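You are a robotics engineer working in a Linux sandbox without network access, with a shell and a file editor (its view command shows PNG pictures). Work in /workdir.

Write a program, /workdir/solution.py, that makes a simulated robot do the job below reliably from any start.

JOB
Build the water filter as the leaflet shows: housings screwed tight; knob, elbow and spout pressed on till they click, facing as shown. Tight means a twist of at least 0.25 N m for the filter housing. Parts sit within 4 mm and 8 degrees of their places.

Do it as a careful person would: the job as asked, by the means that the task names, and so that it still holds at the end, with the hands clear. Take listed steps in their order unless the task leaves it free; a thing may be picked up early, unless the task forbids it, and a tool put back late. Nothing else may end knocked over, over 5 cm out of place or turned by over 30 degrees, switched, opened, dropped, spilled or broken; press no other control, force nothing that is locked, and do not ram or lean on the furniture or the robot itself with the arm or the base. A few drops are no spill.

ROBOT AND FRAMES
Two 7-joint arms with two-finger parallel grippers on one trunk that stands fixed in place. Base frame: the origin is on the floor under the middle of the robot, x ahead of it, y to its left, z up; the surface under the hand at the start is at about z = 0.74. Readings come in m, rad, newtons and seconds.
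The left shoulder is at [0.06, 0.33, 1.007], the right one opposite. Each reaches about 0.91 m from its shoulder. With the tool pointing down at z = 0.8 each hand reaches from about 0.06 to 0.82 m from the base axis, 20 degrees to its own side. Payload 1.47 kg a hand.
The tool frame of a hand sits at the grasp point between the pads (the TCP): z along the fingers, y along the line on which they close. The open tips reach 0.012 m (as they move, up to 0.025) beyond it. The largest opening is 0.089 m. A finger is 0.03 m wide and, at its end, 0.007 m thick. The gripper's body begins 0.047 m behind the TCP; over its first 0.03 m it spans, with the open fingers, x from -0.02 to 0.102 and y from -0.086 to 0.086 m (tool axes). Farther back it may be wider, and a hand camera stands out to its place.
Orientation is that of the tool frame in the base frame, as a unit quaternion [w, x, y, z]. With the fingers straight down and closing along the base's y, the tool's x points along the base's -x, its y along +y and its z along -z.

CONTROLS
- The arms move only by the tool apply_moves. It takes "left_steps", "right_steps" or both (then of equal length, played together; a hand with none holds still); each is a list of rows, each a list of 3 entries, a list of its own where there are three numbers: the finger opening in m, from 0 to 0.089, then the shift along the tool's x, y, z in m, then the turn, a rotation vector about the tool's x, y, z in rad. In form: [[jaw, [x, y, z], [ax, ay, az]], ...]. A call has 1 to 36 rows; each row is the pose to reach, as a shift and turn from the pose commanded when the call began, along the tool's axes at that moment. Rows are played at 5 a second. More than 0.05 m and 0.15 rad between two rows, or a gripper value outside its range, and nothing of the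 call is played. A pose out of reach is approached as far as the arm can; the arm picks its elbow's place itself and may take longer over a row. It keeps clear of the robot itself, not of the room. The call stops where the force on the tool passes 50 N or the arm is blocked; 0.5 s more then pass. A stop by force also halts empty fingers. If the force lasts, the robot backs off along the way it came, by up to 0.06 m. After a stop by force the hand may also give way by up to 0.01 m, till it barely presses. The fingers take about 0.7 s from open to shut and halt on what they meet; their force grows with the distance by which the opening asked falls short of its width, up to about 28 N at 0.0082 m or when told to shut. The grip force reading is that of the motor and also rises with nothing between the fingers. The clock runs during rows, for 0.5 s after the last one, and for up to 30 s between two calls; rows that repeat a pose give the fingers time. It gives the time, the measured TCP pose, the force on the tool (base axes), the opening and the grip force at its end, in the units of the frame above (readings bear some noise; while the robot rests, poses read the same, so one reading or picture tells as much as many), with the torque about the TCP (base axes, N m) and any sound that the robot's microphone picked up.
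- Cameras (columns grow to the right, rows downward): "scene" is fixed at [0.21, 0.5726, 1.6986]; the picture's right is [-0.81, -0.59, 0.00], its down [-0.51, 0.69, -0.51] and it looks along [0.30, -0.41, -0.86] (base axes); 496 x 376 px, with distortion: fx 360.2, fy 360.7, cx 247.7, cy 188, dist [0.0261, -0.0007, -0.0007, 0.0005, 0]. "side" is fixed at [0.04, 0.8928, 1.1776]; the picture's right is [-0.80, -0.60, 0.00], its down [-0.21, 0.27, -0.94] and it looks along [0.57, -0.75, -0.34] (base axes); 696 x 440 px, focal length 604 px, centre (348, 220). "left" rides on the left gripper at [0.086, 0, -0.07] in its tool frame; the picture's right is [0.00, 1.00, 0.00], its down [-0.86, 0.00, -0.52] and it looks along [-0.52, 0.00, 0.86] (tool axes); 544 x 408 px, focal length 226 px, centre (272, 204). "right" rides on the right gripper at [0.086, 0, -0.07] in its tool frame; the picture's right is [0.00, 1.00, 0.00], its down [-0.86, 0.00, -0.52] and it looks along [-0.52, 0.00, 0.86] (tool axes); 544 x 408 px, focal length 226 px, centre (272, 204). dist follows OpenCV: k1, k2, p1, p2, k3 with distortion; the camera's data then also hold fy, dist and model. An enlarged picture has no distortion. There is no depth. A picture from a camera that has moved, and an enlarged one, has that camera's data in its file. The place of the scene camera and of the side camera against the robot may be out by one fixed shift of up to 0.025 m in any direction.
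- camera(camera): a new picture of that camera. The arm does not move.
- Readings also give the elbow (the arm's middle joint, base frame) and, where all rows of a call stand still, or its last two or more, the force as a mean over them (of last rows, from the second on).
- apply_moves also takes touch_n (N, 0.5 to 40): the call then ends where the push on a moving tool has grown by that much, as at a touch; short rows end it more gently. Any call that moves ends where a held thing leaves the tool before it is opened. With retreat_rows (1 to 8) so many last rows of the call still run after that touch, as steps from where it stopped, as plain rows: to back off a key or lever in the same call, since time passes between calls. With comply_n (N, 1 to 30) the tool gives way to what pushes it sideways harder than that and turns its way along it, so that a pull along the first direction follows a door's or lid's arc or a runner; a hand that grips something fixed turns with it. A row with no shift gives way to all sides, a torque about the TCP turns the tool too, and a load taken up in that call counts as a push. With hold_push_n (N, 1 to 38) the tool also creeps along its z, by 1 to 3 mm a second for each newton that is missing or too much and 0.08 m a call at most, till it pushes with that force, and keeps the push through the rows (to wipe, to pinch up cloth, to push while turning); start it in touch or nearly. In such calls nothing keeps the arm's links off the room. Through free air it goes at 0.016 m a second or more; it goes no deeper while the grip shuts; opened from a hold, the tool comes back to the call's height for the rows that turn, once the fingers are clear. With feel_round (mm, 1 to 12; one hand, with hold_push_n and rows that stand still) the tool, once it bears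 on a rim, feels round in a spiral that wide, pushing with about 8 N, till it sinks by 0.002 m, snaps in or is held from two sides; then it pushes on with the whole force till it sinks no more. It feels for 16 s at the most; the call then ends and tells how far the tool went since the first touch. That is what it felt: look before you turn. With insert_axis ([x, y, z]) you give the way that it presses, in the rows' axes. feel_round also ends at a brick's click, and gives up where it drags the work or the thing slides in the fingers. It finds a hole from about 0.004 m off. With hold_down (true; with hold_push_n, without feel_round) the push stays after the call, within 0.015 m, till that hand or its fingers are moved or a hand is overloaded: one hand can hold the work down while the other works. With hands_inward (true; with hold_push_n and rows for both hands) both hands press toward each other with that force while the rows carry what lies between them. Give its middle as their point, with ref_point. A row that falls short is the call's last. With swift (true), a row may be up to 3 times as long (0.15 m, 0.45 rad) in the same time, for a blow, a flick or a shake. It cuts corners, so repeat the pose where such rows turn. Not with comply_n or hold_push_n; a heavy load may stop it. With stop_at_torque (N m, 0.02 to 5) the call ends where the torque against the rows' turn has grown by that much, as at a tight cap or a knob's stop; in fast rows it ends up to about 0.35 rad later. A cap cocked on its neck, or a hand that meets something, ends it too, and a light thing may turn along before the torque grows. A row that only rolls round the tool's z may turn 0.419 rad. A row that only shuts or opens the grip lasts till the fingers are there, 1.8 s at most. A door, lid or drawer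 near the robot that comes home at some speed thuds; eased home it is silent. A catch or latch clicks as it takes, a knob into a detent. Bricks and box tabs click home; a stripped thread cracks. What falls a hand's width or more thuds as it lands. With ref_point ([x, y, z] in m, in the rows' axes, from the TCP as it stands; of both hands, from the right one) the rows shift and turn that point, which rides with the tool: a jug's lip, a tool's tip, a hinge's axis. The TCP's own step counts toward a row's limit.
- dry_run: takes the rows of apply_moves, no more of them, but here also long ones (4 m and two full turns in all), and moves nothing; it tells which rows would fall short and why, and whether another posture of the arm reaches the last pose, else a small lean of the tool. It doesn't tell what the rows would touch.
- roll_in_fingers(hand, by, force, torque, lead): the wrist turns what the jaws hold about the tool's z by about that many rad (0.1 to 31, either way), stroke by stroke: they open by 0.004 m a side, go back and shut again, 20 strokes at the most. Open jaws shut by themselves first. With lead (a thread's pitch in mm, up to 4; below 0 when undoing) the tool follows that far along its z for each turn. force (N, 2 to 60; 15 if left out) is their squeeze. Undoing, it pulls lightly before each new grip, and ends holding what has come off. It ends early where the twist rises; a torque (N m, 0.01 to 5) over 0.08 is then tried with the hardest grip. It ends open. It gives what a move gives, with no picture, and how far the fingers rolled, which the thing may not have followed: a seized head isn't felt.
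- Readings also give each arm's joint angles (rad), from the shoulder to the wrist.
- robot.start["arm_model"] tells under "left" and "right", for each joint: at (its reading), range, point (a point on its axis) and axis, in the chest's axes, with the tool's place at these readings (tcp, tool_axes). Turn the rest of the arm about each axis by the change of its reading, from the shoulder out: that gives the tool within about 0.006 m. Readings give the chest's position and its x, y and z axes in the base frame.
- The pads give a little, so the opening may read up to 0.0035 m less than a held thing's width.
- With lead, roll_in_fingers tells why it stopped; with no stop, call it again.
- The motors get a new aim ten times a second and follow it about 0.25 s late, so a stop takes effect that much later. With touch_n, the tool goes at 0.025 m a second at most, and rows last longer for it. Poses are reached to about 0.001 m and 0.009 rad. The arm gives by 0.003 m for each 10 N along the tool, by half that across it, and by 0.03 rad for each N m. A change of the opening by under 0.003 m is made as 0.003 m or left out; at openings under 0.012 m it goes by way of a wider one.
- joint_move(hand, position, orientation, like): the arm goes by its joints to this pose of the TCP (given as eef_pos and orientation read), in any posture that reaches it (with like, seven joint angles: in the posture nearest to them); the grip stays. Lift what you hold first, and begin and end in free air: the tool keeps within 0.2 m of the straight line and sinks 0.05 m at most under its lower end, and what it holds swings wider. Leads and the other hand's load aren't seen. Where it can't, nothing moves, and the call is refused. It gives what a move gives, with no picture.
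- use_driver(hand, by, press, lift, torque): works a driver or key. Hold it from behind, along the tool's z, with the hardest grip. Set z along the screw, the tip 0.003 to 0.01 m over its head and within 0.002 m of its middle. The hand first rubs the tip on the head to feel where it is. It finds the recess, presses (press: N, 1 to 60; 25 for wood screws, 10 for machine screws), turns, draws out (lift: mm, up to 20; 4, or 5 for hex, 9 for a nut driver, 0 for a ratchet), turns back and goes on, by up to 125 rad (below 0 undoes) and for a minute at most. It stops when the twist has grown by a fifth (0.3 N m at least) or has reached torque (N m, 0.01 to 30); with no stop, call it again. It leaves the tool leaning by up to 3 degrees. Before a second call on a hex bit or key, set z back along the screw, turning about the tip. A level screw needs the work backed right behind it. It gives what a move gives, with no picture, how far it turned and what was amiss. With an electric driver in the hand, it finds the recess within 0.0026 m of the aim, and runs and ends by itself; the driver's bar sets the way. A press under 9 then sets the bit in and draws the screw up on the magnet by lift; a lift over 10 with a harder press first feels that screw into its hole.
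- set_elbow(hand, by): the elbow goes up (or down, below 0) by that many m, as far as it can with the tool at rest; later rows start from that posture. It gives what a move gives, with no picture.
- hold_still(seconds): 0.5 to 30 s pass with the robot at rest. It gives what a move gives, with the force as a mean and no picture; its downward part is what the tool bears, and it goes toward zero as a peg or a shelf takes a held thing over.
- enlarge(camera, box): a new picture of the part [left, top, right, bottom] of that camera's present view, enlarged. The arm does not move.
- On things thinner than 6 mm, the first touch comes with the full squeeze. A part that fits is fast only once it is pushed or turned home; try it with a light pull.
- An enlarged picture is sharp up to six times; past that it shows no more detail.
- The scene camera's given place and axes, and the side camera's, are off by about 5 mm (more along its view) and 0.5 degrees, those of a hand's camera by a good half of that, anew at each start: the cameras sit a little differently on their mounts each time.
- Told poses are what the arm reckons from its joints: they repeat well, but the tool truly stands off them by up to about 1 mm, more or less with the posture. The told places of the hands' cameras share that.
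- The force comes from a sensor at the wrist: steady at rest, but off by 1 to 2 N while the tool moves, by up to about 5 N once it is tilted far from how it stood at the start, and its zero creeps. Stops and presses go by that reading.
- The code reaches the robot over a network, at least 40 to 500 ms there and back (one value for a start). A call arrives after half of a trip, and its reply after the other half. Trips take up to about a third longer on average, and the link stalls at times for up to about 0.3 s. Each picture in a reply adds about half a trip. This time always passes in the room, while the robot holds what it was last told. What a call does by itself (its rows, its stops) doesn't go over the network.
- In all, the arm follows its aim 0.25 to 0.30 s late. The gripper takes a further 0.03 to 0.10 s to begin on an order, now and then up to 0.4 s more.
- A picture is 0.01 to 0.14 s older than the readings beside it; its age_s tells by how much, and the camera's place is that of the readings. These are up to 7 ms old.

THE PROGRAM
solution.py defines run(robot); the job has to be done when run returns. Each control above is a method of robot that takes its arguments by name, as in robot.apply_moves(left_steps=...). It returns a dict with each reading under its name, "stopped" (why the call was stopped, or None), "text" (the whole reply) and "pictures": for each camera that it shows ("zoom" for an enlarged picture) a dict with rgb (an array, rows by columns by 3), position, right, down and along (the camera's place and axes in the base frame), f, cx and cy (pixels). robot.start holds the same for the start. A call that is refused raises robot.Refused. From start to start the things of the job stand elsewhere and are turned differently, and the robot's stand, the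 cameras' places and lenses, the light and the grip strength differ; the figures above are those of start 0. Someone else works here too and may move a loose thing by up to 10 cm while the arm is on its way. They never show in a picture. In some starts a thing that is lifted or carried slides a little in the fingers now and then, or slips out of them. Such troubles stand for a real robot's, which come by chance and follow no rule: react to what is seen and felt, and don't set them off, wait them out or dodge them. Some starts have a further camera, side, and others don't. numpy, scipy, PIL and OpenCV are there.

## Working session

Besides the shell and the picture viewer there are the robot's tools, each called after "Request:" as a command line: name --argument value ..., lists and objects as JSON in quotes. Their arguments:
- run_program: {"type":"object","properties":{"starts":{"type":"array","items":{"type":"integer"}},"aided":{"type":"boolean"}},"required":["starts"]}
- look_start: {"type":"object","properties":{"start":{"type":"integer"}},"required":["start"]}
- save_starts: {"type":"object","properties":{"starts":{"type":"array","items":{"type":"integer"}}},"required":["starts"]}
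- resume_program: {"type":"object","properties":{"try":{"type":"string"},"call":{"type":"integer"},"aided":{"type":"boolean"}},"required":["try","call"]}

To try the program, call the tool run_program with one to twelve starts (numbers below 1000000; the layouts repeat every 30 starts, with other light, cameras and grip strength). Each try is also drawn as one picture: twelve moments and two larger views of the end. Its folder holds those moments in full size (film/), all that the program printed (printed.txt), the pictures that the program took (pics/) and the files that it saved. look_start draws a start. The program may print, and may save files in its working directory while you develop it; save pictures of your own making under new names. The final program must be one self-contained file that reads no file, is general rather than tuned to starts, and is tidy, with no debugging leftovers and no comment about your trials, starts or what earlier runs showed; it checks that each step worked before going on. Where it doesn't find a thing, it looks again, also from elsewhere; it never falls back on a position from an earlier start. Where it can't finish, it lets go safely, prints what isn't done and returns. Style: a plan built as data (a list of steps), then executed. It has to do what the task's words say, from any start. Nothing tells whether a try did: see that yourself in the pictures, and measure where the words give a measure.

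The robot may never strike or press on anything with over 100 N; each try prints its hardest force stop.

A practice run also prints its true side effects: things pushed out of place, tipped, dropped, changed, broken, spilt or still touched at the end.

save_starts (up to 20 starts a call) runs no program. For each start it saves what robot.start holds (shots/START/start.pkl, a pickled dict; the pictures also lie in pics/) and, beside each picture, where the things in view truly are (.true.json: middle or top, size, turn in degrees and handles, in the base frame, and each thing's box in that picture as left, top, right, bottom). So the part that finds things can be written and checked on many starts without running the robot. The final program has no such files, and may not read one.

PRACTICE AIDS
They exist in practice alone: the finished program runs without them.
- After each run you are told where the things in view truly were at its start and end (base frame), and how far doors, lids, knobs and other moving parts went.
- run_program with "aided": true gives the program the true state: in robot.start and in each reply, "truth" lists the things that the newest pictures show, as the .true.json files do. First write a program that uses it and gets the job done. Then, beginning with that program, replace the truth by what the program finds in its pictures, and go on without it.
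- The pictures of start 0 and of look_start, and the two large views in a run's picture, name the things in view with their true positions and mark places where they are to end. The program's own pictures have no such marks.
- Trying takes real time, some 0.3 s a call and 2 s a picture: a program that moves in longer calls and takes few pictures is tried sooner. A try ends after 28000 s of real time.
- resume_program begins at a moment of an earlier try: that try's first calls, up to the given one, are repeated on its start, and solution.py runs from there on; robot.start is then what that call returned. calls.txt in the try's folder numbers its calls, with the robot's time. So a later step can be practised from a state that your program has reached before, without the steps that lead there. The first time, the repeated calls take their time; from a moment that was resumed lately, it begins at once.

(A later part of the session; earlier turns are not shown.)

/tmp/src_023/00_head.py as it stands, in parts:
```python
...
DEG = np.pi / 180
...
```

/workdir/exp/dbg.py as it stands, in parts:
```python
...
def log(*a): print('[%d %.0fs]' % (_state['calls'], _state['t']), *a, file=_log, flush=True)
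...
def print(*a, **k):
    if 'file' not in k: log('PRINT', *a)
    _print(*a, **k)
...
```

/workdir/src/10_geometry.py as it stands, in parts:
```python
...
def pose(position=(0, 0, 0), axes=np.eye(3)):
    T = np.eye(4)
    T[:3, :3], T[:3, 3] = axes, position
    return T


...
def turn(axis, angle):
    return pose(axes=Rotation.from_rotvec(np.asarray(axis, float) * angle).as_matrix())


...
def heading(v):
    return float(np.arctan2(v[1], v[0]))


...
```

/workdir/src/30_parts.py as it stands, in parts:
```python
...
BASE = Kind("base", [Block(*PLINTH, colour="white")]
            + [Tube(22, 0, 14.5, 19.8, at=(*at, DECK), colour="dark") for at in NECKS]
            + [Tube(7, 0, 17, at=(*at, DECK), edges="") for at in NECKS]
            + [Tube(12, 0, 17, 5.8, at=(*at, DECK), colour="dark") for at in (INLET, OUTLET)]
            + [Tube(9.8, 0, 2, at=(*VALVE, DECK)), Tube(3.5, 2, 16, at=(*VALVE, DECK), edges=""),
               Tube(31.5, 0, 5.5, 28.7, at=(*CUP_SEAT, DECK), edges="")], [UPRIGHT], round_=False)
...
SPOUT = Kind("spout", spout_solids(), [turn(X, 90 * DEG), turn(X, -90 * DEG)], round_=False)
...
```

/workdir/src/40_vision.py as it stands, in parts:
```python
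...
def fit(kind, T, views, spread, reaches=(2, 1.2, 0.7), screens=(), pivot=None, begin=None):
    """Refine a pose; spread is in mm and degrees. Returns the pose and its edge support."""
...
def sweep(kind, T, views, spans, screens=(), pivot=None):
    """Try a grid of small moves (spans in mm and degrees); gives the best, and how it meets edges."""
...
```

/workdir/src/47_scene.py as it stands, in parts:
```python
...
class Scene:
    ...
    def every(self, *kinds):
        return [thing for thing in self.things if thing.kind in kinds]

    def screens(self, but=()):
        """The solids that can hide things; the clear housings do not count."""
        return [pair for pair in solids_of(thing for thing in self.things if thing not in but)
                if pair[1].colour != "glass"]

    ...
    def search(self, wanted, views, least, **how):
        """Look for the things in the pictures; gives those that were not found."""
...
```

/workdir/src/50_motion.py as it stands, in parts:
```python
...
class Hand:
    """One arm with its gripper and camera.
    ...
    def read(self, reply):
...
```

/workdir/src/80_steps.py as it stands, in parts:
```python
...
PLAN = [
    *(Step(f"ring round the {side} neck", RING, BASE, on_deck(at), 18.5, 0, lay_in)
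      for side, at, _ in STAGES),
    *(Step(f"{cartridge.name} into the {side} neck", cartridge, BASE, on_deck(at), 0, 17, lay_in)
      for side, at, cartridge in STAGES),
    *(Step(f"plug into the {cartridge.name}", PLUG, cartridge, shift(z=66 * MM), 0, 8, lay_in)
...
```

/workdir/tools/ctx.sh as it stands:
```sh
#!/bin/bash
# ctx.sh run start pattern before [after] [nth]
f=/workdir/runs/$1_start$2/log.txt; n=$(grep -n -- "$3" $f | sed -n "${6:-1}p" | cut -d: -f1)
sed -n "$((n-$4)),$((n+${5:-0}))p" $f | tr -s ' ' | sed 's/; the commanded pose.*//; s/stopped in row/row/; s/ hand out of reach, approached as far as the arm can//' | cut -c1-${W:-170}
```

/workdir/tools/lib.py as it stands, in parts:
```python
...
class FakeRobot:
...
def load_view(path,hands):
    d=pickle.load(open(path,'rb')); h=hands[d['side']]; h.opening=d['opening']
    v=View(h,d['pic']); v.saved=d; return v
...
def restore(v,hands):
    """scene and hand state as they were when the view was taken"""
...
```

```bash
cd /workdir && grep -n 'locate v11[5-9].* spout\|SIGHT spout' runs/026_start28/log.txt | cut -c1-120 | awk '{print $3,$4,$5,$6,$7,$8,$9}' | uniq -w 12 | head; cat tools/show.py; sed -n '/    def past/,$p' src/40_vision.py
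```

```text
SIGHT spout 0.5428907545771737 [ 0.6634 -0.1772 0.768
locate v115 spout HELD sup 0.60 col
locate v116 spout sup 0.49 col 0.13
SIGHT spout 0.4679026268521049 [0.6015 0.0198 0.789 ]
locate v119 spout sup 0.46 col 0.30
SIGHT spout 0.5071684081062654 [0.6007 0.0202 0.789 ]
# show.py run start:view ...   overlays of held thing / scene
exec(open('/workdir/tools/lib.py').read())
ims=[]; run=sys.argv[1]
for a in sys.argv[2:]:
    n,k=map(int,a.split(':')); hands={s:Hand(FakeRobot(n),s) for s in ('left','right')}
    v=load_view(f'/workdir/runs/{run}_start{n}/v{k:03d}.pkl',hands); S=restore(v,hands); d=v.saved
    th=[(KINDS[d['held']],v.tool@d['hold'])] if d['held'] else [(t.kind,t.pose) for t in S.things if t.kind not in (LEAFLET,BASE) and v.may_show(t.kind,t.pose)]
    W=int(os.environ.get('W',480)); im=cv2.resize(draw(v,th,1),(W,W*3//4)); cv2.putText(im,a,(5,20),0,.7,(0,255,255),2); ims.append(im)
montage(ims,min(len(ims),int(os.environ.get('C',3))),'/tmp/m.png')
    def past(self, screens, margin):
        """Where the picture is not covered by (pose, solid) pairs, with a margin in pixels."""
        mask = np.ones(self.rgb.shape[:2], np.uint8)
        for T, solid in screens:
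            points = carry(T @ solid.pose, solid.surface(0.01))
            points = points[carry(inverse(self.camera), points)[:, 2] > 0.01]
            if len(points):
                cv2.fillConvexPoly(mask, cv2.convexHull(self.project(points).astype(np.int32)), 0)
        mask[[0, -1]] = mask[:, [0, -1]] = 0
        return cv2.erode(mask, np.ones((2 * margin + 1,) * 2, np.uint8)).astype(bool)

    def open_sight(self):
        if self.made.get("lens") is not self.hand.lens_error:
            self.made.update(lens=self.hand.lens_error, open=self.past(self.own_solids(), 3))
        return self.made["open"]

    def edge_layers(self):
        """Edge strength from 0 to 255, for eight directions of the edge's normal."""
        if "edges" not in self.made:
            gx, gy = (cv2.Sobel(self.smooth, -1, *order, scale=1 / 8) for order in ((1, 0), (0, 1)))
            layers = []
            for c, s, _ in around(np.arange(8) * np.pi / 8):
                across = np.linalg.norm(c * gx + s * gy, axis=2)
                along = np.linalg.norm(c * gy - s * gx, axis=2)
                ridge = across - along - 0.5 * cv2.GaussianBlur(across, (0, 0), 2.5)
                layers.append(np.sqrt(np.clip((ridge - 0.002) / 0.025, 0, 1)) * 255)
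            self.made["edges"] = np.stack(layers).astype(np.uint8)
        return self.made["edges"]

    def colour(self, name):
        if "colours" not in self.made:
            self.made["colours"] = colour_layers(tones(self.rgb) - self.hand.wood)
        return self.made["colours"][name]

    def marks(self, T, points, tangents):
        """Model edge points that lie in the picture, with their pixels and normals."""
        pixels = self.project(carry(T, points))
        way = unit(self.project(carry(T, points + 1e-4 * tangents)) - pixels)
        keep = self.inside(pixels, 2)
        scale = self.pixels_per_metre(carry(T, points[keep].mean(0))) if keep.any() else 0.0
        return Marks(self, scale, points[keep], pixels[keep], way[keep, ::-1] * (1, -1))

    def shows(self, points, screens=()):
        """Which of the points lie in the picture, hidden neither by the hand nor by the screens."""
        pixels = self.project(points)
        seen = self.inside(pixels, 2)
        if np.linalg.norm(points - self.tool[:3, 3], axis=1).min(initial=1) < 0.06:
            screens = self.own_solids() + list(screens)
        else:
            seen &= self.lookup(self.open_sight(), pixels)
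        return seen & ~hidden(points, self.camera[:3, 3], screens, 0.0) if seen.any() else seen

    def may_show(self, kind, T):
        middle = carry(T, kind.centre)
        return self.inside(self.project(middle), -kind.reach * self.pixels_per_metre(middle))

    def visible_edges(self, T, kind, screens=()):
        eye = self.camera[:3, 3]
        gap = max(2 * MM, 5 / self.pixels_per_metre(carry(T, kind.centre)))
        points, tangents = [], []
        for solid in kind.solids:
            p, t = solid.outline(carry(inverse(T @ solid.pose), eye), gap)
            points.append(carry(solid.pose, p))
            tangents.append(t @ solid.pose[:3, :3].T)
        points, tangents = np.vstack(points), np.vstack(tangents)
        keep = self.shows(carry(T, points), screens)
        keep &= ~hidden(carry(T, points), eye, [(T, s) for s in kind.solids], -0.7 * MM)
        return self.marks(T, points[keep], tangents[keep])

    def trace(self, marks, reach):
        """Search along each mark's normal; gives the edge's offset in pixels and a weight."""
        steps = np.arange(-np.ceil(reach) - 1.5, np.ceil(reach) + 1.6, 0.5)
        line = marks.pixels[:, None] + steps[:, None] * marks.normals[:, None]
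        aside = marks.normals[:, None, ::-1] * (1.3, -1.3)
        profile = sum(cv2.remap(self.smooth, (line + k * aside).astype(np.float32), None, cv2.INTER_LINEAR,
                                borderMode=cv2.BORDER_REPLICATE) for k in (-1, 0, 1)) / 3
        slope = np.linalg.norm(profile[:, 2:] - profile[:, :-2], axis=2)
        before, here, after = slope[:, :-2], slope[:, 1:-1], slope[:, 2:]
        merit = (np.minimum(here, EDGE_FULL) + 0.1 * here) * np.exp(-(steps[2:-2] / reach) ** 2)
        merit *= (here >= before) & (here >= after)
        best = (np.arange(len(merit)), merit.argmax(1))
        bend = np.minimum(before[best] - 2 * here[best] + after[best], -1e-9)
        offset = steps[2:-2][best[1]] + 0.5 * np.clip(0.5 * (before[best] - after[best]) / bend, -1, 1)
        return offset, np.clip((here[best] - EDGE_FLOOR) / EDGE_FULL, 0, 1) * (merit[best] > 0)


def settle(start, spread, reaches, gather, pixels_of):
    """Move parameters till model edges lie on picture edges.

    spread holds each parameter's prior deviation (0 keeps it fixed); gather(x) gives the
    marks, and pixels_of(x, i, marks) the pixels of the i-th of them. Each reach (in mm) is
    one round of search. Returns the parameters and the share of marks that met an edge.
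    """
    x, free = np.array(start, float), np.flatnonzero(spread)
    prior = np.diag(1 / np.asarray(spread, float)[free] ** 2)
    support = 0.0
    for reach in reaches:
        rows = []
        for i, marks in enumerate(gather(x)):
            if len(marks.points) == 0:
                continue
            span = float(np.clip(reach * MM * marks.scale, 2, 30))
            offset, weight = marks.view.trace(marks, span)
            slopes = [((pixels_of(x + 1e-5 * np.eye(len(x))[k], i, marks) - marks.pixels)
                       * marks.normals).sum(1) / 1e-5 for k in free]
            close = max(0.9, 0.35 * MM * marks.scale)
            rows.append(np.column_stack([offset, weight, np.full(len(offset), span),
                                         np.full(len(offset), close)] + slopes))
        if not rows:
            return x, 0.0
        table = np.vstack(rows)
        (offset, weight, span, close), J = table[:, :4].T, table[:, 4:]
        step = np.zeros(len(free))
        for width in (0.6, 0.4, 0.3, 0.25):
            w = weight / (1 + ((offset - J @ step) / (width * span)) ** 2) ** 2 / close ** 2
            step = np.linalg.solve(J.T @ (J * w[:, None]) + prior, J.T @ (w * offset) - prior @ x[free])
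        x[free] += step
        support = float(np.mean(np.minimum(3 * weight, 1) * (np.abs(offset - J @ step) < close)))
    return x, support


def moved(T, kind, six, pivot=None):
    """T shifted and turned in a pivot's frame; without one, about the part's middle in the base's axes."""
    pivot = pose(carry(T, kind.centre)) if pivot is None else pivot
    return pivot @ nudge(six) @ inverse(pivot) @ T


def fit(kind, T, views, spread, reaches=(2, 1.2, 0.7), screens=(), pivot=None, begin=None):
    """Refine a pose; spread is in mm and degrees. Returns the pose and its edge support."""
    def gather(x):
        return [v.visible_edges(moved(T, kind, x, pivot), kind, screens) for v in views]

    def pixels_of(x, _, marks):
        return marks.view.project(carry(moved(T, kind, x, pivot), marks.points))

    spread = np.array(spread, float) * np.repeat([MM, DEG], 3)
    x, support = settle(np.zeros(6) if begin is None else begin, spread, reaches, gather, pixels_of)
    return moved(T, kind, x, pivot), support


def sweep(kind, T, views, spans, screens=(), pivot=None):
    """Try a grid of small moves (spans in mm and degrees); gives the best, and how it meets edges."""
    marks = [m for m in (v.visible_edges(T, kind, screens) for v in views) if len(m.points)]
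    if not marks:
        return np.zeros(6), 0.0
    pixel = 1 / max(m.scale for m in marks)
    spans = np.array(spans, float) * np.repeat([MM, DEG], 3)
    steps = np.repeat([pixel, pixel / kind.reach], 3) * 1.2
    while np.prod(2 * np.ceil(spans / steps) + 1) > 4000:
        steps *= 1.15
    grid = np.array(list(product(*(np.linspace(-s, s, 2 * int(np.ceil(s / d)) + 1) for s, d in zip(spans, steps)))))
    total = np.zeros(len(grid))
    for m in marks:
        some = slice(None, None, len(m.points) // 120 + 1)
        points, pixels, normals = m.points[some], m.pixels[some], m.normals[some]
        slopes = np.stack([m.view.project(carry(moved(T, kind, 1e-5 * e, pivot), points)) - pixels
                           for e in np.eye(6)]) / 1e-5
        cells = np.clip(np.rint(pixels + np.tensordot(grid, slopes, 1)), 0, m.view.size - 1).astype(int)
        bins = np.rint(np.arctan2(normals[:, 1], normals[:, 0]) * 8 / np.pi).astype(int) % 8
        slack = int(steps[0] * m.scale / 2.5)
        layers = m.view.edge_layers()
        if slack:
            layers = np.stack([cv2.dilate(layer, np.ones((2 * slack + 1,) * 2, np.uint8)) for layer in layers])
        total += layers[bins, cells[..., 1], cells[..., 0]].mean(1) * len(m.points)
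    return grid[total.argmax()], total.max() / 255 / sum(len(m.points) for m in marks)


def locate(kind, T, views, spans, screens=(), pivot=None):
    """Find a part within the spans (mm and degrees) of a guessed pose."""
    begin = sweep(kind, T, views, spans, screens, pivot)[0]
    return fit(kind, T, views, spans, screens=screens, pivot=pivot, begin=begin)
```

```bash
cd /workdir && W=640 C=2 python3 tools/show.py 026 28:114 28:115 28:116 28:117
```

```text
Traceback (most recent call last):
  File "/workdir/tools/show.py", line 5, in <module>
    n,k=map(int,a.split(':')); hands={s:Hand(FakeRobot(n),s) for s in ('left','right')}
                                             ~~~~~~~~~^^^
  File "<string>", line 7, in __init__
FileNotFoundError: [Errno 2] No such file or directory: '/workdir/shots/28/start.pkl'
```

View /tmp/m.png

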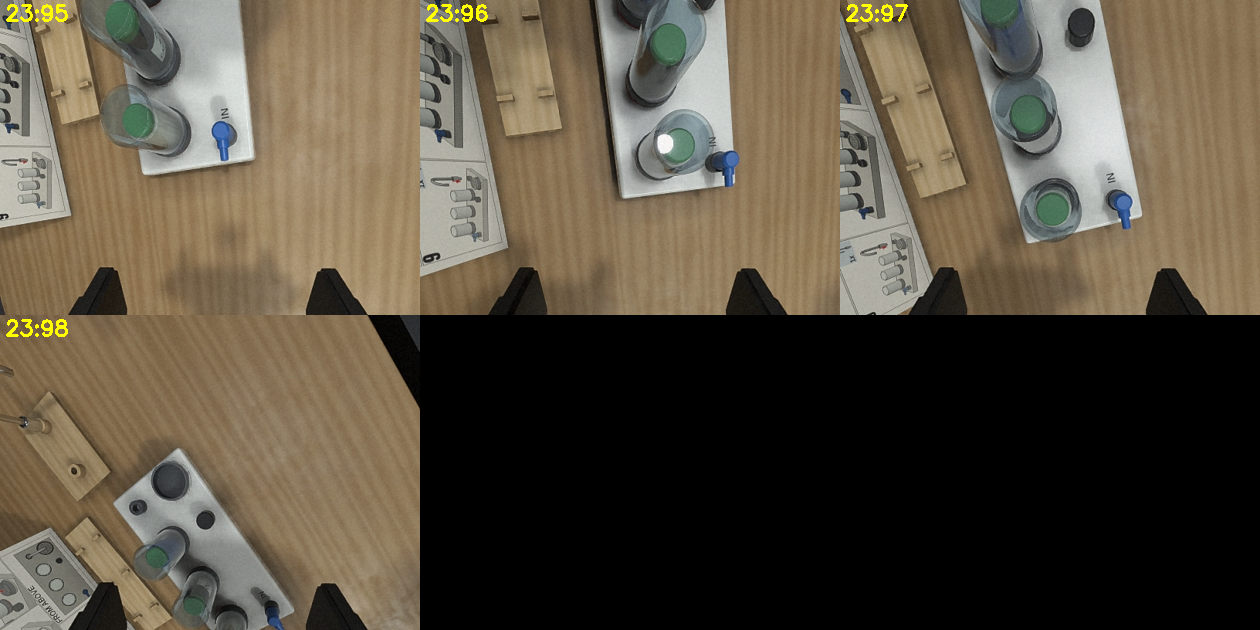

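Request:
save_starts --starts '[20,21,22,23,24,25,26,27,28,29]'

```text
shots/20: start.pkl, pics/000_scene.true.json, pics/000_right.true.json, pics/000_left.true.json, pics/000_side.true.json
shots/21: start.pkl, pics/000_scene.true.json, pics/000_right.true.json, pics/000_left.true.json, pics/000_side.true.json
shots/22: start.pkl, pics/000_scene.true.json, pics/000_right.true.json, pics/000_left.true.json, pics/000_side.true.json
shots/23: start.pkl, pics/000_scene.true.json, pics/000_right.true.json, pics/000_left.true.json, pics/000_side.true.json
shots/24: start.pkl, pics/000_scene.true.json, pics/000_right.true.json, pics/000_left.true.json, pics/000_side.true.json
shots/25: start.pkl, pics/000_scene.true.json, pics/000_right.true.json, pics/000_left.true.json, pics/000_side.true.json
shots/26: start.pkl, pics/000_scene.true.json, pics/000_right.true.json, pics/000_left.true.json, pics/000_side.true.json
shots/27: start.pkl, pics/000_scene.true.json, pics/000_right.true.json, pics/000_left.true.json, pics/000_side.true.json
shots/28: start.pkl, pics/000_scene.true.json, pics/000_right.true.json, pics/000_left.true.json, pics/000_side.true.json
shots/29: start.pkl, pics/000_scene.true.json, pics/000_right.true.json, pics/000_left.true.json, pics/000_side.true.json
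```

```bash
cd /workdir && W=640 C=2 python3 tools/show.py 026 28:114 28:115 28:116 28:117
```

```text
(no output)
```

View /tmp/m.png

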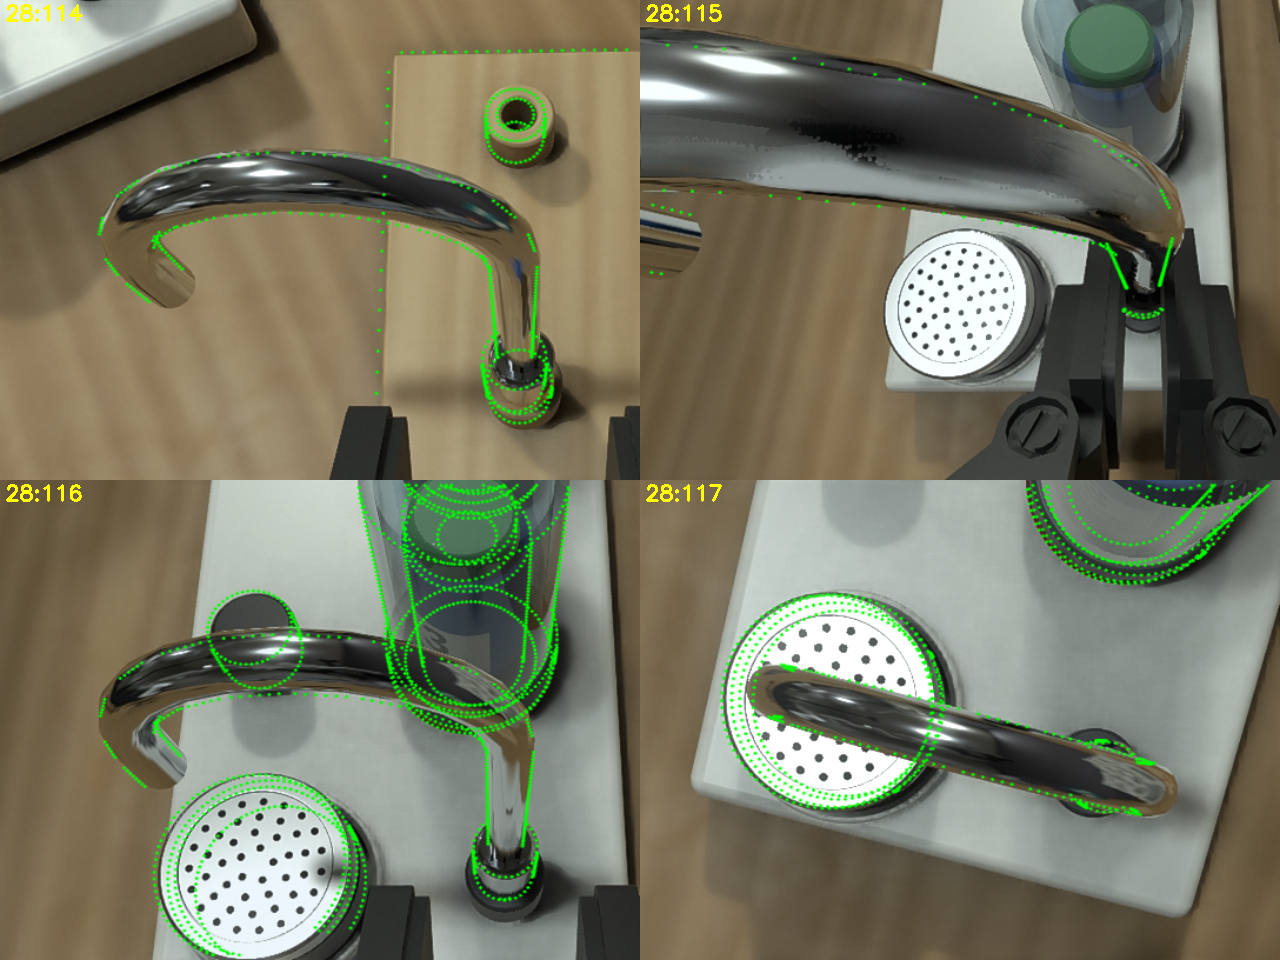

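```bash
cd /workdir && cat > tools/spoutcases.py <<'E'
exec(open('/workdir/tools/lib.py').read())
def spout_cases(runs=('023','026','022')):
    """yields (dir, kind, view numbers, logged yaw, score)"""
    for run in runs:
        for d in sorted(glob.glob(f'/workdir/runs/{run}_start*')):
            last=None
            for l in open(d+'/log.txt'):
                m=re.search(r'locate v(\d+) spout  sup',l)
                if m: last=int(m[1])
                m=re.search(r'SIGHT spout ([\d.]+) \[([^\]]*)\] yaw (\S+)',l)
                if m:
                    p=np.array(m[2].split(),float)
                    yield d,('seat' if abs(p[2]-0.789)<0.002 else 'stand' if abs(p[2]-0.768)<0.002 else 'other'),(last,last+1),float(m[3]),float(m[1]),p
def load(d,ks):
    n=int(d.split('start')[1]); hands={s:Hand(FakeRobot(n),s) for s in ('left','right')}
    V=[load_view(f'{d}/v{k:03d}.pkl',hands) for k in ks]
    for v in V[::-1]: S=restore(v,hands)
    return V,S
E
cat > /tmp/t6.py <<'E'
exec(open('/workdir/tools/spoutcases.py').read())
cases=[c for c in spout_cases(('023','026')) if c[1]=='seat'][int(sys.argv[1])::2]
for d,kind,ks,yaw,score,p in cases:
    V,S=load(d,ks); sp=S.every(SPOUT)[0]; screens=S.screens([sp])
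    seat=S.every(BASE)[0].pose@PLAN[-1].seat
    ys=np.arange(-20,20.1,1.0); out=[]
    for views in (V[:1],V[1:],V):
        sc=[sweep(SPOUT,seat@turn(Z,y*DEG),views,(0.7,0.7,0,0,0,0),screens)[1] for y in ys]
        sc=np.array(sc); i=sc.argmax(); far=np.abs(ys-ys[i])>3.5
        out.append('%5.1f %.2f/%.2f'%(ys[i]+heading(seat[:3,0])/DEG,sc[i],sc[far].max()))
    T,s=fit(SPOUT,seat@turn(Z,ys[i]*DEG),V,(0.7,0.7,0.7,0,0,2),(1.2,0.7),screens,pose(seat[:3,3]))
    print(d[-11:],ks,'logged %5.1f %.2f'%(yaw,score),'|',' | '.join(out),'| fit %.1f %.2f'%(heading(T[:3,0])/DEG,s),((T-seat)[:3,3]*1000).round(1),flush=True)
E
(python3 /tmp/t6.py 0 > /tmp/a.txt &  python3 /tmp/t6.py 1 > /tmp/b.txt; wait); sort /tmp/a.txt /tmp/b.txt
```

```text
023_start34 (100, 101) logged  -0.6 0.42 |  -0.4 0.56/0.54 |  -0.4 0.62/0.39 |  -0.4 0.56/0.44 | fit -0.9 0.54 [-0.  -0.1 -0.3]
023_start37 (102, 103) logged   2.1 0.59 |  -4.0 0.62/0.59 |   2.0 0.70/0.45 |   2.0 0.60/0.51 | fit 2.1 0.73 [ 0.2 -0.1  0.2]
023_start43 (97, 98) logged   1.3 0.53 |   1.3 0.58/0.58 |  -0.7 0.57/0.46 |  -0.7 0.55/0.47 | fit -0.7 0.63 [-0.1 -0.1  0.3]
023_start60 (103, 104) logged   1.1 0.52 | -16.0 0.63/0.61 |   1.0 0.69/0.45 |   1.0 0.62/0.50 | fit 1.0 0.75 [-0.5 -0.1  0.6]
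023_start61 (102, 103) logged  15.0 0.62 |  14.2 0.58/0.56 |  15.2 0.60/0.46 |  15.2 0.59/0.46 | fit 14.9 0.59 [-0.4 -0.1 -0.1]
023_start61 (105, 106) logged  14.6 0.62 |  14.2 0.63/0.52 |  12.2 0.72/0.66 |  14.2 0.64/0.54 | fit 14.1 0.67 [-0.4 -0.2 -0. ]
023_start61 (108, 109) logged   1.4 0.58 |   3.2 0.51/0.47 |   2.2 0.61/0.46 |   2.2 0.51/0.44 | fit 2.2 0.58 [-0.1  0.2  0.2]
023_start62 (113, 114) logged   0.3 0.49 | -16.0 0.58/0.58 |  -0.0 0.63/0.45 |  -0.0 0.59/0.50 | fit 0.2 0.65 [-0.   0.2  0.7]
023_start63 (90, 91) logged  -1.0 0.56 |  -2.4 0.52/0.50 |  -1.4 0.60/0.40 |  -1.4 0.50/0.43 | fit -1.2 0.60 [ 0.2  0.2 -0.4]
023_start65 (106, 107) logged   0.0 0.57 |   0.5 0.60/0.59 |   0.5 0.53/0.48 |   0.5 0.54/0.53 | fit -0.3 0.62 [-0.4 -0.4  0.1]
023_start66 (108, 109) logged   0.4 0.59 |  -0.5 0.64/0.63 |   0.5 0.61/0.48 |   0.5 0.59/0.51 | fit 0.5 0.55 [ 0.1 -0.  -0. ]
023_start67 (109, 110) logged   0.1 0.53 | -12.1 0.58/0.57 |  -0.1 0.66/0.45 |  -0.1 0.57/0.49 | fit 0.2 0.74 [-0.3  0.2  0.5]
023_start68 (87, 88) logged   0.8 0.43 |   2.0 0.47/0.47 |   1.0 0.64/0.43 |   1.0 0.53/0.42 | fit 0.9 0.59 [0.1 0.2 0.1]
023_start69 (95, 96) logged   3.2 0.49 | -10.0 0.58/0.55 |   3.0 0.62/0.45 |   3.0 0.56/0.48 | fit 3.2 0.68 [-0.3 -0.1  0.3]
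026_start20 (87, 88) logged   1.3 0.50 |   6.6 0.64/0.62 |   1.6 0.68/0.43 |   1.6 0.64/0.53 | fit 1.2 0.69 [0.4 0.1 0.5]
026_start21 (89, 90) logged   0.9 0.56 |   0.1 0.59/0.55 |   1.1 0.62/0.51 |   1.1 0.60/0.49 | fit 0.9 0.64 [-0.4  0.2  0.1]
026_start22 (100, 101) logged  -5.4 0.52 |  -0.3 0.56/0.51 |  -0.3 0.57/0.44 |  -0.3 0.51/0.43 | fit 0.1 0.66 [0.6 0.1 0.5]
026_start24 (109, 110) logged  -0.1 0.51 |   6.9 0.61/0.59 |  -0.1 0.67/0.49 |  -0.1 0.61/0.51 | fit -0.0 0.67 [0.1 0.  0.6]
026_start25 (91, 92) logged   0.7 0.48 |   0.6 0.61/0.60 |   0.6 0.55/0.39 |   0.6 0.55/0.47 | fit 0.4 0.57 [ 0.2 -0.2  0. ]
026_start26 (107, 108) logged   0.2 0.59 |   7.0 0.51/0.51 |  -0.0 0.54/0.41 |   1.0 0.51/0.44 | fit 0.6 0.63 [-0.2 -0.2  0.2]
026_start27 (105, 106) logged  -0.4 0.43 |  -9.3 0.55/0.54 |  -0.3 0.70/0.44 |  -0.3 0.59/0.49 | fit -0.4 0.64 [ 0.3  0.1 -0. ]
026_start28 (116, 117) logged  -8.2 0.47 |  -1.0 0.54/0.47 |   0.0 0.56/0.44 |   0.0 0.49/0.41 | fit -0.1 0.70 [ 0.1 -0.2  0.4]
026_start28 (119, 120) logged   0.1 0.51 |   0.0 0.66/0.47 |  -2.0 0.59/0.58 |   0.0 0.56/0.50 | fit 0.2 0.67 [-0.1  0.1  0.1]
026_start28 (122, 123) logged  -1.4 0.46 |   4.0 0.36/0.35 |   0.0 0.52/0.45 |   1.0 0.41/0.35 | fit 0.4 0.56 [-0.1 -0.3 -0.3]
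026_start29 (104, 105) logged   1.5 0.69 |   2.3 0.53/0.46 |   2.3 0.62/0.47 |   1.3 0.50/0.43 | fit 1.5 0.71 [-0.2 -0.  -0.3]
```

```bash
cd /workdir && f() { sed 's/J3 [^E]*E[0-9.]*//; s/stopped in row//; s/; the comm.*heard/ heard/; s/; the comm.*//' | grep -v 'locate\|w88\.\|SHORT' | cut -c1-150; }; grep -h 'held v.* spout' runs/02[236]*/log.txt | awk '{$1="";$2="";$3="";$4="";$5="";print}' | cut -c1-45 | paste - - ; awk '/^\[760 /{f=1} f' runs/025_start91/log.txt | f | head -30; grep 'SIGHT spout\|TAKE.*spout' runs/023_start61/log.txt | cut -c1-140;  W=480 C=3 python3 tools/show.py 025 91:118 91:119 91:120 90:101 90:102 90:103
```

```text
     True moved [-0.4 -0.3 0.2] [ 0.3 -0. 0.7	     True moved [ 0.2 0.2 -0.1] [-0.4 -0. -0.
     True moved [-0.5 -0.1 -0.4] [-0.1 -0. 0.	     True moved [-0.8 -0.3 1.6] [ 1.9 -0. 2.3
     True moved [-0.5 0.5 -0.8] [-0.2 -0. -0.	     True moved [-0.6 -0.3 -0.4] [-0.2 0. 0.5
     True moved [-0.2 -0.1 -0.2] [-0.2 0. 0.3	     True moved [-0.2 -0.3 -0.1] [-0.2 0. 0.5
     True moved [-1.1 0. -1. ] [-0.3 0. 0.1]	     True moved [0.6 0.4 0.2] [-0.2 -0. -0.3]
     True moved [-0.2 -0.2 -0.1] [-0.1 -0. 0.	     True moved [-0.8 -0.1 -0.7] [-0.3 -0. 0.
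     True moved [ 1.4 -0.5 1.9] [ 0. -0. 1.3]	     True moved [-0.2 -0.3 0. ] [ 0. -0. 0.3]
     True moved [ 0.6 -0.1 0.5] [-0. 0. 0.]	     True moved [-1.4 -0.1 -1.2] [-0.3 0. 0.4
     True moved [-0.8 0.4 -1. ] [-0.3 -0. -0.	     True moved [-0.5 0.1 -0.4] [ 0.2 0. -0.2
     True moved [-0.9 -0.5 -0.3] [ 0. -0. 0.9	     True moved [-0. -0.2 0. ] [-0.1 0. 0.3]
     True moved [-0.9 -0.7 -0.4] [ 0.1 -0. 0.	     True moved [-1.1 0.2 1.4] [ 2.5 -0. 1.7]
     True moved [-1.5 -0.5 -0.2] [0.6 0. 1.3]	     True moved [0. 0.5 0.3] [0.2 0. 0.2]
     True moved [-5.9 0.5 4.8] [ 0.5 -0. 0.2]	     True moved [-2.4 0.1 1.7] [ 0.5 0. -0. ]
     True moved [-7.1 0.2 8.1] [-0.2 -0. 0.3]	     True moved [-0.1 -0.2 0.5] [ 0. -0. -0.5
     True moved [ 0.3 -0.1 0. ] [-0.1 0. -0.3	     True moved [ 0.1 0.3 -0.1] [-0.2 -0. -0.
     True moved [-1.2 -0.3 -0.8] [-0. 0. 0.4]	     True moved [-0.7 0.5 -1. ] [-0.1 0. -0.6
     True moved [-4.9 0.2 3.4] [ 1. -0. -0.1]	     True moved [-0.8 -0.4 -0.3] [-0.1 -0. 0.
     True moved [-0. -0.4 -0.3] [ 0.1 -0. 0.5	
[760 1779s] held v120 spout True moved [ 0.2 -0.5  0.8] [ 0.8 -0.   0.4] 
[761 1781s]   . r [ 0.5994 -0.2027  0.9078] w9.7 F [-0.2  0.2 -0.8]  
[762 1783s]   . r [ 0.5994 -0.2025  0.9096] w9.7 F [-0.2 -0.1 -1.2]  
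[763 1784s]   . r [ 0.5999 -0.2033  0.9087] w9.7 F [-0.2 -0.1 -0.6]  
[764 1786s]   . r [ 0.6003 -0.2033  0.8886] w9.7 F [-0.1  0.2 -0.7]  
[765 1791s]   . r [ 0.5998 -0.204   0.8637] w9.7 F [ 0.4 -0.5 -0.6]   18 (right hand): TOUCH
[765 1791s] LOWERED spout True [-0.  -1.1 -4.1]
[766 1792s]   . r [ 0.6008 -0.2042  0.8631] w9.7 F [-0.6 -1.1  0. ]  
[767 1792s]   . r [ 0.6003 -0.2044  0.8622] w9.7 F [-0.4 -1.3  0.6]  
[768 1793s]   . r [ 0.6003 -0.2045  0.8622] w9.7 F [-0.8 -0.6  2.5]  
[769 1794s]   . r [ 0.6005 -0.2046  0.8622] w9.7 F [-1.6 -0.9  6.1]  
[770 1795s]   . r [ 0.6001 -0.2047  0.8622] w9.7 F [-0.4 -1.1  7.3]  
[771 1796s]   . r [ 0.6005 -0.2048  0.8621] w9.7 F [-2.5 -1.2  9.9]  
[772 1797s]   . r [ 0.6003 -0.2048  0.8621] w9.7 F [-1.8 -1.3 10.8]  
[773 1798s]   . r [ 0.6006 -0.2048  0.8623] w9.7 F [-2.5 -1.2 12.8]  
[774 1799s]   . r [ 0.6002 -0.2049  0.8623] w9.7 F [-1.4 -1.  13.7]  
[775 1800s]   . r [ 0.6002 -0.205   0.8622] w9.7 F [-1.9 -1.3 17.2]  
[776 1800s]   . r [ 0.6003 -0.2051  0.8622] w9.7 F [-2.6 -1.4 19. ]  
[777 1801s]   . r [ 0.5999 -0.2055  0.8623] w9.7 F [-2.2 -1.1 20.4]  
[778 1802s]   . r [ 0.5999 -0.2055  0.8621] w9.7 F [-2.3 -0.7 21.6]  
[779 1803s]   . r [ 0.6    -0.2051  0.861 ] w9.7 F [-1.9 -0.3 22.1]  
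[780 1804s]   . r [ 0.5996 -0.205   0.8601] w9.7 F [-1.  0. 22.]  
[781 1805s]   . r [ 0.5996 -0.2051  0.8581] w9.7 F [-0.7 -0.3 22.3]  
[782 1806s]   . r [ 0.5996 -0.2054  0.8577] w9.7 F [-1.1 -0.2 22.5]  
[783 1806s]   . r [ 0.5995 -0.2058  0.856 ] w9.7 F [-0.7 -0.4 22.3]  
[784 1807s]   . r [ 0.5993 -0.2059  0.8554] w9.7 F [-1.  -0.3 22.5]  
[785 1809s]   . r [ 0.5994 -0.2059  0.8556] w9.7 F [ 0.  -0.2 -0.9]  
[785 1809s] PRINT spout pressed into the o: the spout did not click
[786 1810s]   . r [ 0.5993 -0.205   0.9011] w9.7 F [ 0.   0.3 -0.9]  
[787 1814s]   . r [ 0.5344 -0.3219  0.8214] w9.7 F [ 0.  -1.9 -2.3]  
[621 1588s] TAKE [ 0.588 -0.378  0.831] spout r c5.9 g0.0 w9 p-50 [yaw102 lean49>yaw90 lean50] to [ 0.6  -0.18  0.79]
[628 1603s] SIGHT spout 0.6236014352980763 [ 0.6213 -0.3712  0.768 ] yaw 11.7
[659 1674s] SIGHT spout 0.6163528079311897 [ 0.5983 -0.1803  0.789 ] yaw 15.0
[662 1679s] TAKE [ 0.568 -0.189  0.853] spout r c5.6 g0.0 w9 p-50 [yaw104 lean50>yaw90 lean50] to [ 0.6  -0.18  0.79]
[668 1691s] SIGHT spout 0.6185629567893589 [ 0.5989 -0.1801  0.789 ] yaw 14.6
[699 1745s] SIGHT spout 0.5763653711583488 [ 0.5981 -0.1806  0.789 ] yaw 1.4
```

View /tmp/m.png

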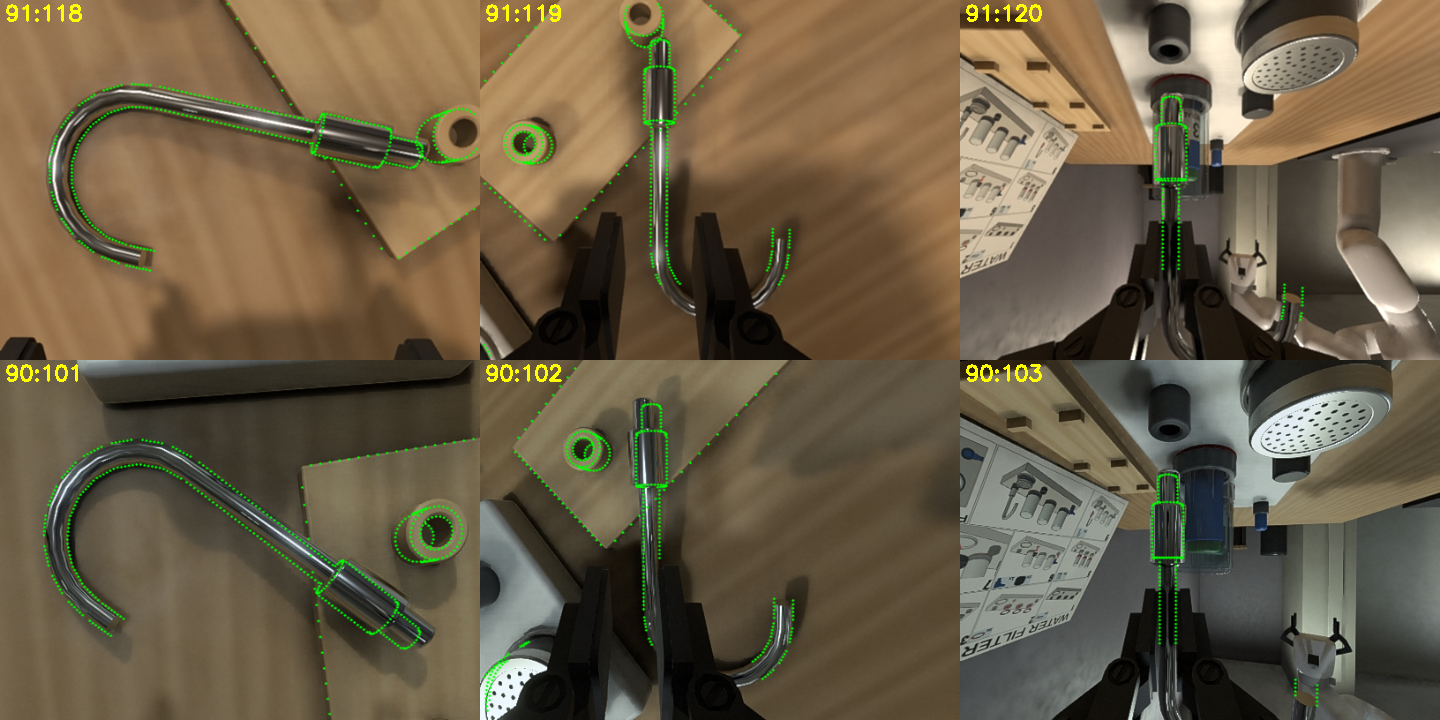

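```bash
cd /workdir && f() { sed 's/J3 [^E]*E[0-9.]*//; s/stopped in row//; s/; the comm.*heard/ heard/; s/; the comm.*//' | grep -v 'locate.*outline\|w88\.\|SHORT' | cut -c1-170; }; awk '/TAKE.*inlet elbow/{f=1} f' runs/026_start28/log.txt | f | grep -v '^\[[0-9]* [0-9]*s\]   \. .* w[3-9][0-9]' | head -34; echo == 26;  awk '/TAKE.*inlet elbow/{f=1} f' runs/026_start26/log.txt | f | head -36; tools/ctx.sh 026 26 'was stopped' 7 2
```

```text
[450 1080s] TAKE [ 0.676 -0.234  0.748] inlet elbow r c5.7 g4.9 w42 p90 [yaw-128 lean5>yaw-90 lean5] to [ 0.436 -0.01   0.749]
[453 1115s] locate v79 inlet elbow  sup 0.57 col 0.68 moved [-0.6 -0.5  0. ] [ 0.  -0.   2.9] 
[453 1115s] SIGHT inlet elbow 0.47110314072401516 [ 0.6869 -0.2554  0.7495] yaw 54.7
[463 1133s] locate v80 inlet elbow HELD sup 0.48 col 0.58 moved [-0.  -0.5 10.6] [-1.5  0.   0. ] 
[463 1133s] held v80 inlet elbow True moved [-0.9 -0.3 -0.7] [ 0.   2.1 -1.2] 
[467 1140s] LOWERED inlet elbow True [ 0.5  0.3 -0.2]
[469 1144s] TAKE [0.415 0.    0.748] inlet elbow l c5.7 g0.2 w40 p-50 [yaw180 lean39>yaw-54 lean50] to [0.52  0.285 0.775]
[470 1148s] DRYMISS left 3 [0.4996 0.2958 0.8533] [ 0.444  -0.6243 -0.6428]
[470 1148s] TAKE [0.415 0.    0.748] inlet elbow r c7.5 g0.2 w40 p-50 [yaw180 lean39>yaw20 lean50] to [0.52  0.285 0.775]
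[473 1184s] locate v81 inlet elbow  sup 0.55 col 0.37 moved [-1.   2.1  0. ] [ 0.   0.  -0.7] 
[473 1184s] SIGHT inlet elbow 0.3369147428671294 [ 0.4348 -0.0083  0.7495] yaw 89.3
[473 1184s] DRYMISS right 3 [0.5042 0.2683 0.8533] [ 0.7179  0.2673 -0.6428]
[473 1184s] TAKE [0.414 0.002 0.748] inlet elbow l c11.5 g0.3 w40 p-40 [yaw179 lean49>yaw-84 lean39] to [0.52  0.285 0.775]
[477 1225s] locate v82 inlet elbow  sup 0.56 col 0.54 moved [ 0.4 -0.3  0. ] [ 0.   0.  -0.3] 
[477 1225s] SIGHT inlet elbow 0.4090942320497158 [ 0.4352 -0.0087  0.7495] yaw 89.0
[483 1236s]   . l [0.3974 0.0018 0.7699] w18.7 F [ 0.6 -1.2  0. ]  
[484 1237s] PRINT elbow pressed into the i: the inlet elbow did not come between the fingers
[493 1251s] doubtful v85 [('inlet elbow', [0.414, 0.002, 0.748])]
[493 1251s] claim inlet elb 0.49 [0.415 0.013 0.748] z0.0 | inlet elb 0.48 [ 0.415 -0.008  0.748] z0.0 | inlet elb 0.41 [0.415 0.012 0.746] z-0.0 | inlet elb 0.41 [0.415 
[496 1270s] TAKE [0.415 0.013 0.748] inlet elbow l c0.6 g0.5 w40 p-90 [yaw178 lean0>yaw130 lean0] to [ 0.421 -0.023  0.749]
[499 1302s] locate v87 inlet elbow  sup 0.48 col 0.60 moved [0.9 0.2 0. ] [ 0.  -0.   0.3] 
[499 1302s] SIGHT inlet elbow 0.37298745648573867 [0.4369 0.0023 0.7495] yaw 89.1
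[505 1313s]   . l [0.4092 0.0134 0.7676] w18.7 F [ 0.1 -1.1  1.4]  
[506 1314s] PRINT elbow pressed into the i: the inlet elbow did not come between the fingers
[513 1323s] doubtful v90 [('inlet elbow', [0.416, 0.013, 0.748])]
[513 1323s] claim inlet elb 0.58 [0.417 0.029 0.748] z0.0 | inlet elb 0.43 [0.416 0.025 0.758] z-0.0 | inlet elb 0.43 [0.416 0.025 0.758] z-0.0 | inlet elb 0.43 [0.416 0.
[516 1342s] TAKE [0.417 0.029 0.748] inlet elbow r c1.2 g0.5 w40 p90 [yaw-1 lean0>yaw-49 lean0] to [ 0.421 -0.023  0.749]
[521 1383s] locate v92 inlet elbow  sup 0.55 col 0.54 moved [-0.6  0.   0. ] [ 0.  -0.   0.7] 
[521 1383s] SIGHT inlet elbow 0.4064142943676589 [0.4367 0.019  0.7495] yaw 89.0
[525 1391s]   . r [0.4088 0.0296 0.767 ] w18.7 F [-0.1  0.7  0. ]  
[526 1392s] PRINT elbow pressed into the i: the inlet elbow did not come between the fingers
[534 1404s] doubtful v95 [('inlet elbow', [0.416, 0.029, 0.748])]
[534 1404s] claim inlet elb 0.83 [ 0.415 -0.003  0.748] z0.0 | inlet elb 0.83 [ 0.415 -0.003  0.748] z0.0 | inlet elb 0.71 [ 0.415 -0.003  0.748] z-0.0 | inlet elb 0.70 [
[537 1413s] TAKE [ 0.415 -0.003  0.748] inlet elbow r c2.7 g0.0 w40 p60 [yaw-3 lean30>yaw-50 lean30] to [ 0.436 -0.1    0.749]
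== 26
[519 1447s] TAKE [ 0.414 -0.099  0.747] inlet elbow l c7.8 g1.7 w40 p-50 [yaw46 lean39>yaw-54 lean50] to [0.52  0.184 0.775]
[521 1485s]   . l [ 0.4406 -0.0718  0.8413] w53.6 F [ 1.   0.5 -0.7]  
[522 1486s]   . l [ 0.4406 -0.0715  0.8415] w53.6 F [ 0.9  0.6 -0.7]  
[523 1486s] locate v88 inlet elbow  sup 0.79 col 0.79 moved [-0.  -0.5  0. ] [-0.   0.  -0.2] 
[523 1486s] SIGHT inlet elbow 0.7070294402882431 [ 0.392  -0.1073  0.749 ] yaw -44.2
[523 1486s] DRYMISS left 3 [0.4984 0.1966 0.8502] [ 0.4436 -0.6245 -0.6428]
[523 1486s] TAKE [ 0.414 -0.099  0.747] inlet elbow r c0.7 g0.5 w40 p90 [yaw-133 lean0>yaw-49 lean0] to [ 0.421 -0.023  0.749]
[524 1523s]   . l [0.3339 0.5159 1.04  ] w53.6 F [ 0.7  0.1 -0.3]  
[525 1527s]   . r [ 0.4192 -0.0947  0.8367] w53.6 F [-0.5 -0.6 -0.5]  
[526 1529s]   . r [ 0.4187 -0.0938  0.8368] w53.6 F [-0.3 -0.8 -0.7]  
[527 1529s] locate v89 inlet elbow  sup 0.88 col 0.83 moved [ 0.1 -0.1  0. ] [-0.  -0.  -0.1] 
[527 1529s] SIGHT inlet elbow 0.7999842888143938 [ 0.3921 -0.1073  0.749 ] yaw -44.3
[528 1533s]   . r [ 0.4188 -0.0939  0.8368] w53.6 F [-0.7 -0.8 -0.4]  
[529 1536s]   . r [ 0.4195 -0.0942  0.7704] w53.6 F [-0.4 -0.5 -0.2]  
[530 1538s]   . r [ 0.4194 -0.0946  0.7667] w53.6 F [-0.4 -0.8 -0.4]  
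[531 1540s]   . r [ 0.4193 -0.0944  0.7667] w39.2 F [-0.2 -0.6 -0.6]  
[532 1542s]   . r [ 0.4191 -0.0944  0.8019] w39.2 F [-0.2 -0.6 -0.7]  
[533 1546s]   . r [0.4101 0.0058 0.7924] w39.2 F [-0.3 -1.  -0.8]  
[534 1546s]   . r [0.4104 0.0058 0.7926] w39.2 F [-0.3 -0.8 -0.6]  
[535 1546s] locate v90 inlet elbow HELD sup 0.83 col 0.77 moved [-0.1  0.1 10.5] [ 0.4  0.4 -0. ] 
[535 1546s] held v90 inlet elbow True moved [-0.4  0.   0. ] [-0.2  0.1 -0.5] 
[536 1549s]   . r [0.4104 0.0058 0.7926] w39.2 F [-0.5 -0.8 -0.8]  
[537 1550s]   . r [0.4099 0.0066 0.7917] w39.2 F [-0.4 -0.8 -0.5]  
[538 1552s]   . r [0.4106 0.0059 0.7926] w39.2 F [-0.5 -0.8 -0.7]  
[539 1555s]   . r [0.4102 0.0053 0.7726] w39.2 F [-0.2 -0.8 -0.5]  
[540 1557s]   . r [0.4102 0.0057 0.7666] w39.2 F [-0.1 -0.7 -0.3]   7 (right hand): TOUCH
[540 1557s] LOWERED inlet elbow True [-0.  -0.3 -0.6]
[541 1558s]   . r [0.4102 0.0057 0.7666] w48.0 F [-0.2 -0.9 -0.4]  
[542 1561s]   . r [0.4106 0.0054 0.8361] w48.0 F [ 0.1 -0.8 -0.5]  
[542 1561s] TAKE [0.415 0.    0.748] inlet elbow l c5.4 g0.3 w40 p-40 [yaw130 lean49>yaw20 lean39] to [0.52  0.184 0.775]
[543 1565s]   . r [ 0.3355 -0.5167  1.041 ] w48.0 F [-0.1 -0.4 -0.9]  
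[544 1569s]   . l [0.3837 0.0363 0.841 ] w53.6 F [ 1.3  0.3 -0.7]  
[545 1571s]   . l [0.3827 0.0379 0.8413] w53.6 F [ 1.2  0.5 -0.6]  
[546 1571s] locate v91 inlet elbow  sup 0.84 col 0.83 moved [-0.2 -0.4  0. ] [-0.   0.  -0.5] 
[546 1571s] SIGHT inlet elbow 0.763047884656347 [ 0.4204 -0.0231  0.7495] yaw 39.5
[547 1574s]   . l [0.3828 0.038  0.8413] w53.6 F [ 1.1  0.5 -0.7]  
[335 784s] . r [ 0.3868 -0.1224 0.7793] w51.6 F [-0.2 0. -0.1] J3 0.5 J7 -1.5 E1.29 row 5 (right hand): TOUCH
[335 784s] LOWERED filter housing True [-0.4 0.3 1. ]
[336 786s] . r [ 0.3869 -0.1223 0.7793] w60.8 F [ 0. -0.6 -0.5] J3 0.5 J7 -1.5 E1.29 
[337 788s] . r [ 0.3859 -0.1209 0.8493] w60.8 F [-0.1 -0.7 -0.2] J3 0.5 J7 -1.7 E1.30 
[337 788s] TAKE [ 0.385 -0.12 0.767] filter housing l c5.5 g0.0 w52 p-30 [yaw130 lean61>yaw-149 lean29] to [ 0.34 -0.03 0.74]
[338 792s] . r [ 0.3328 -0.5165 1.0409] w60.8 F [-0.3 -0.5 -0.2] J3 -0.1 J7 -1.8 E1.29 
[339 797s] . l [0.3352 0.1637 0.9229] w66.0 F [ 0.7 0.3 -0.3] J3 -0.1 J7 -0.7 E1.23 row 14 (left hand): the arm was blocked (arm near the robot's body); the comman
[339 797s] PRINT housing screwed onto the: the left hand was stopped on its way
[340 799s] . l [0.5144 0.0575 0.9674] w88.8 F [ 0.7 0.4 -0.5] J3 0.6 J7 0.6 E1.30 
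[341 800s] . l [0.5139 0.0573 0.9679] w88.8 F [ 0.5 0.1 -0.5] J3 0.6 J7 0.6 E1.30 
```

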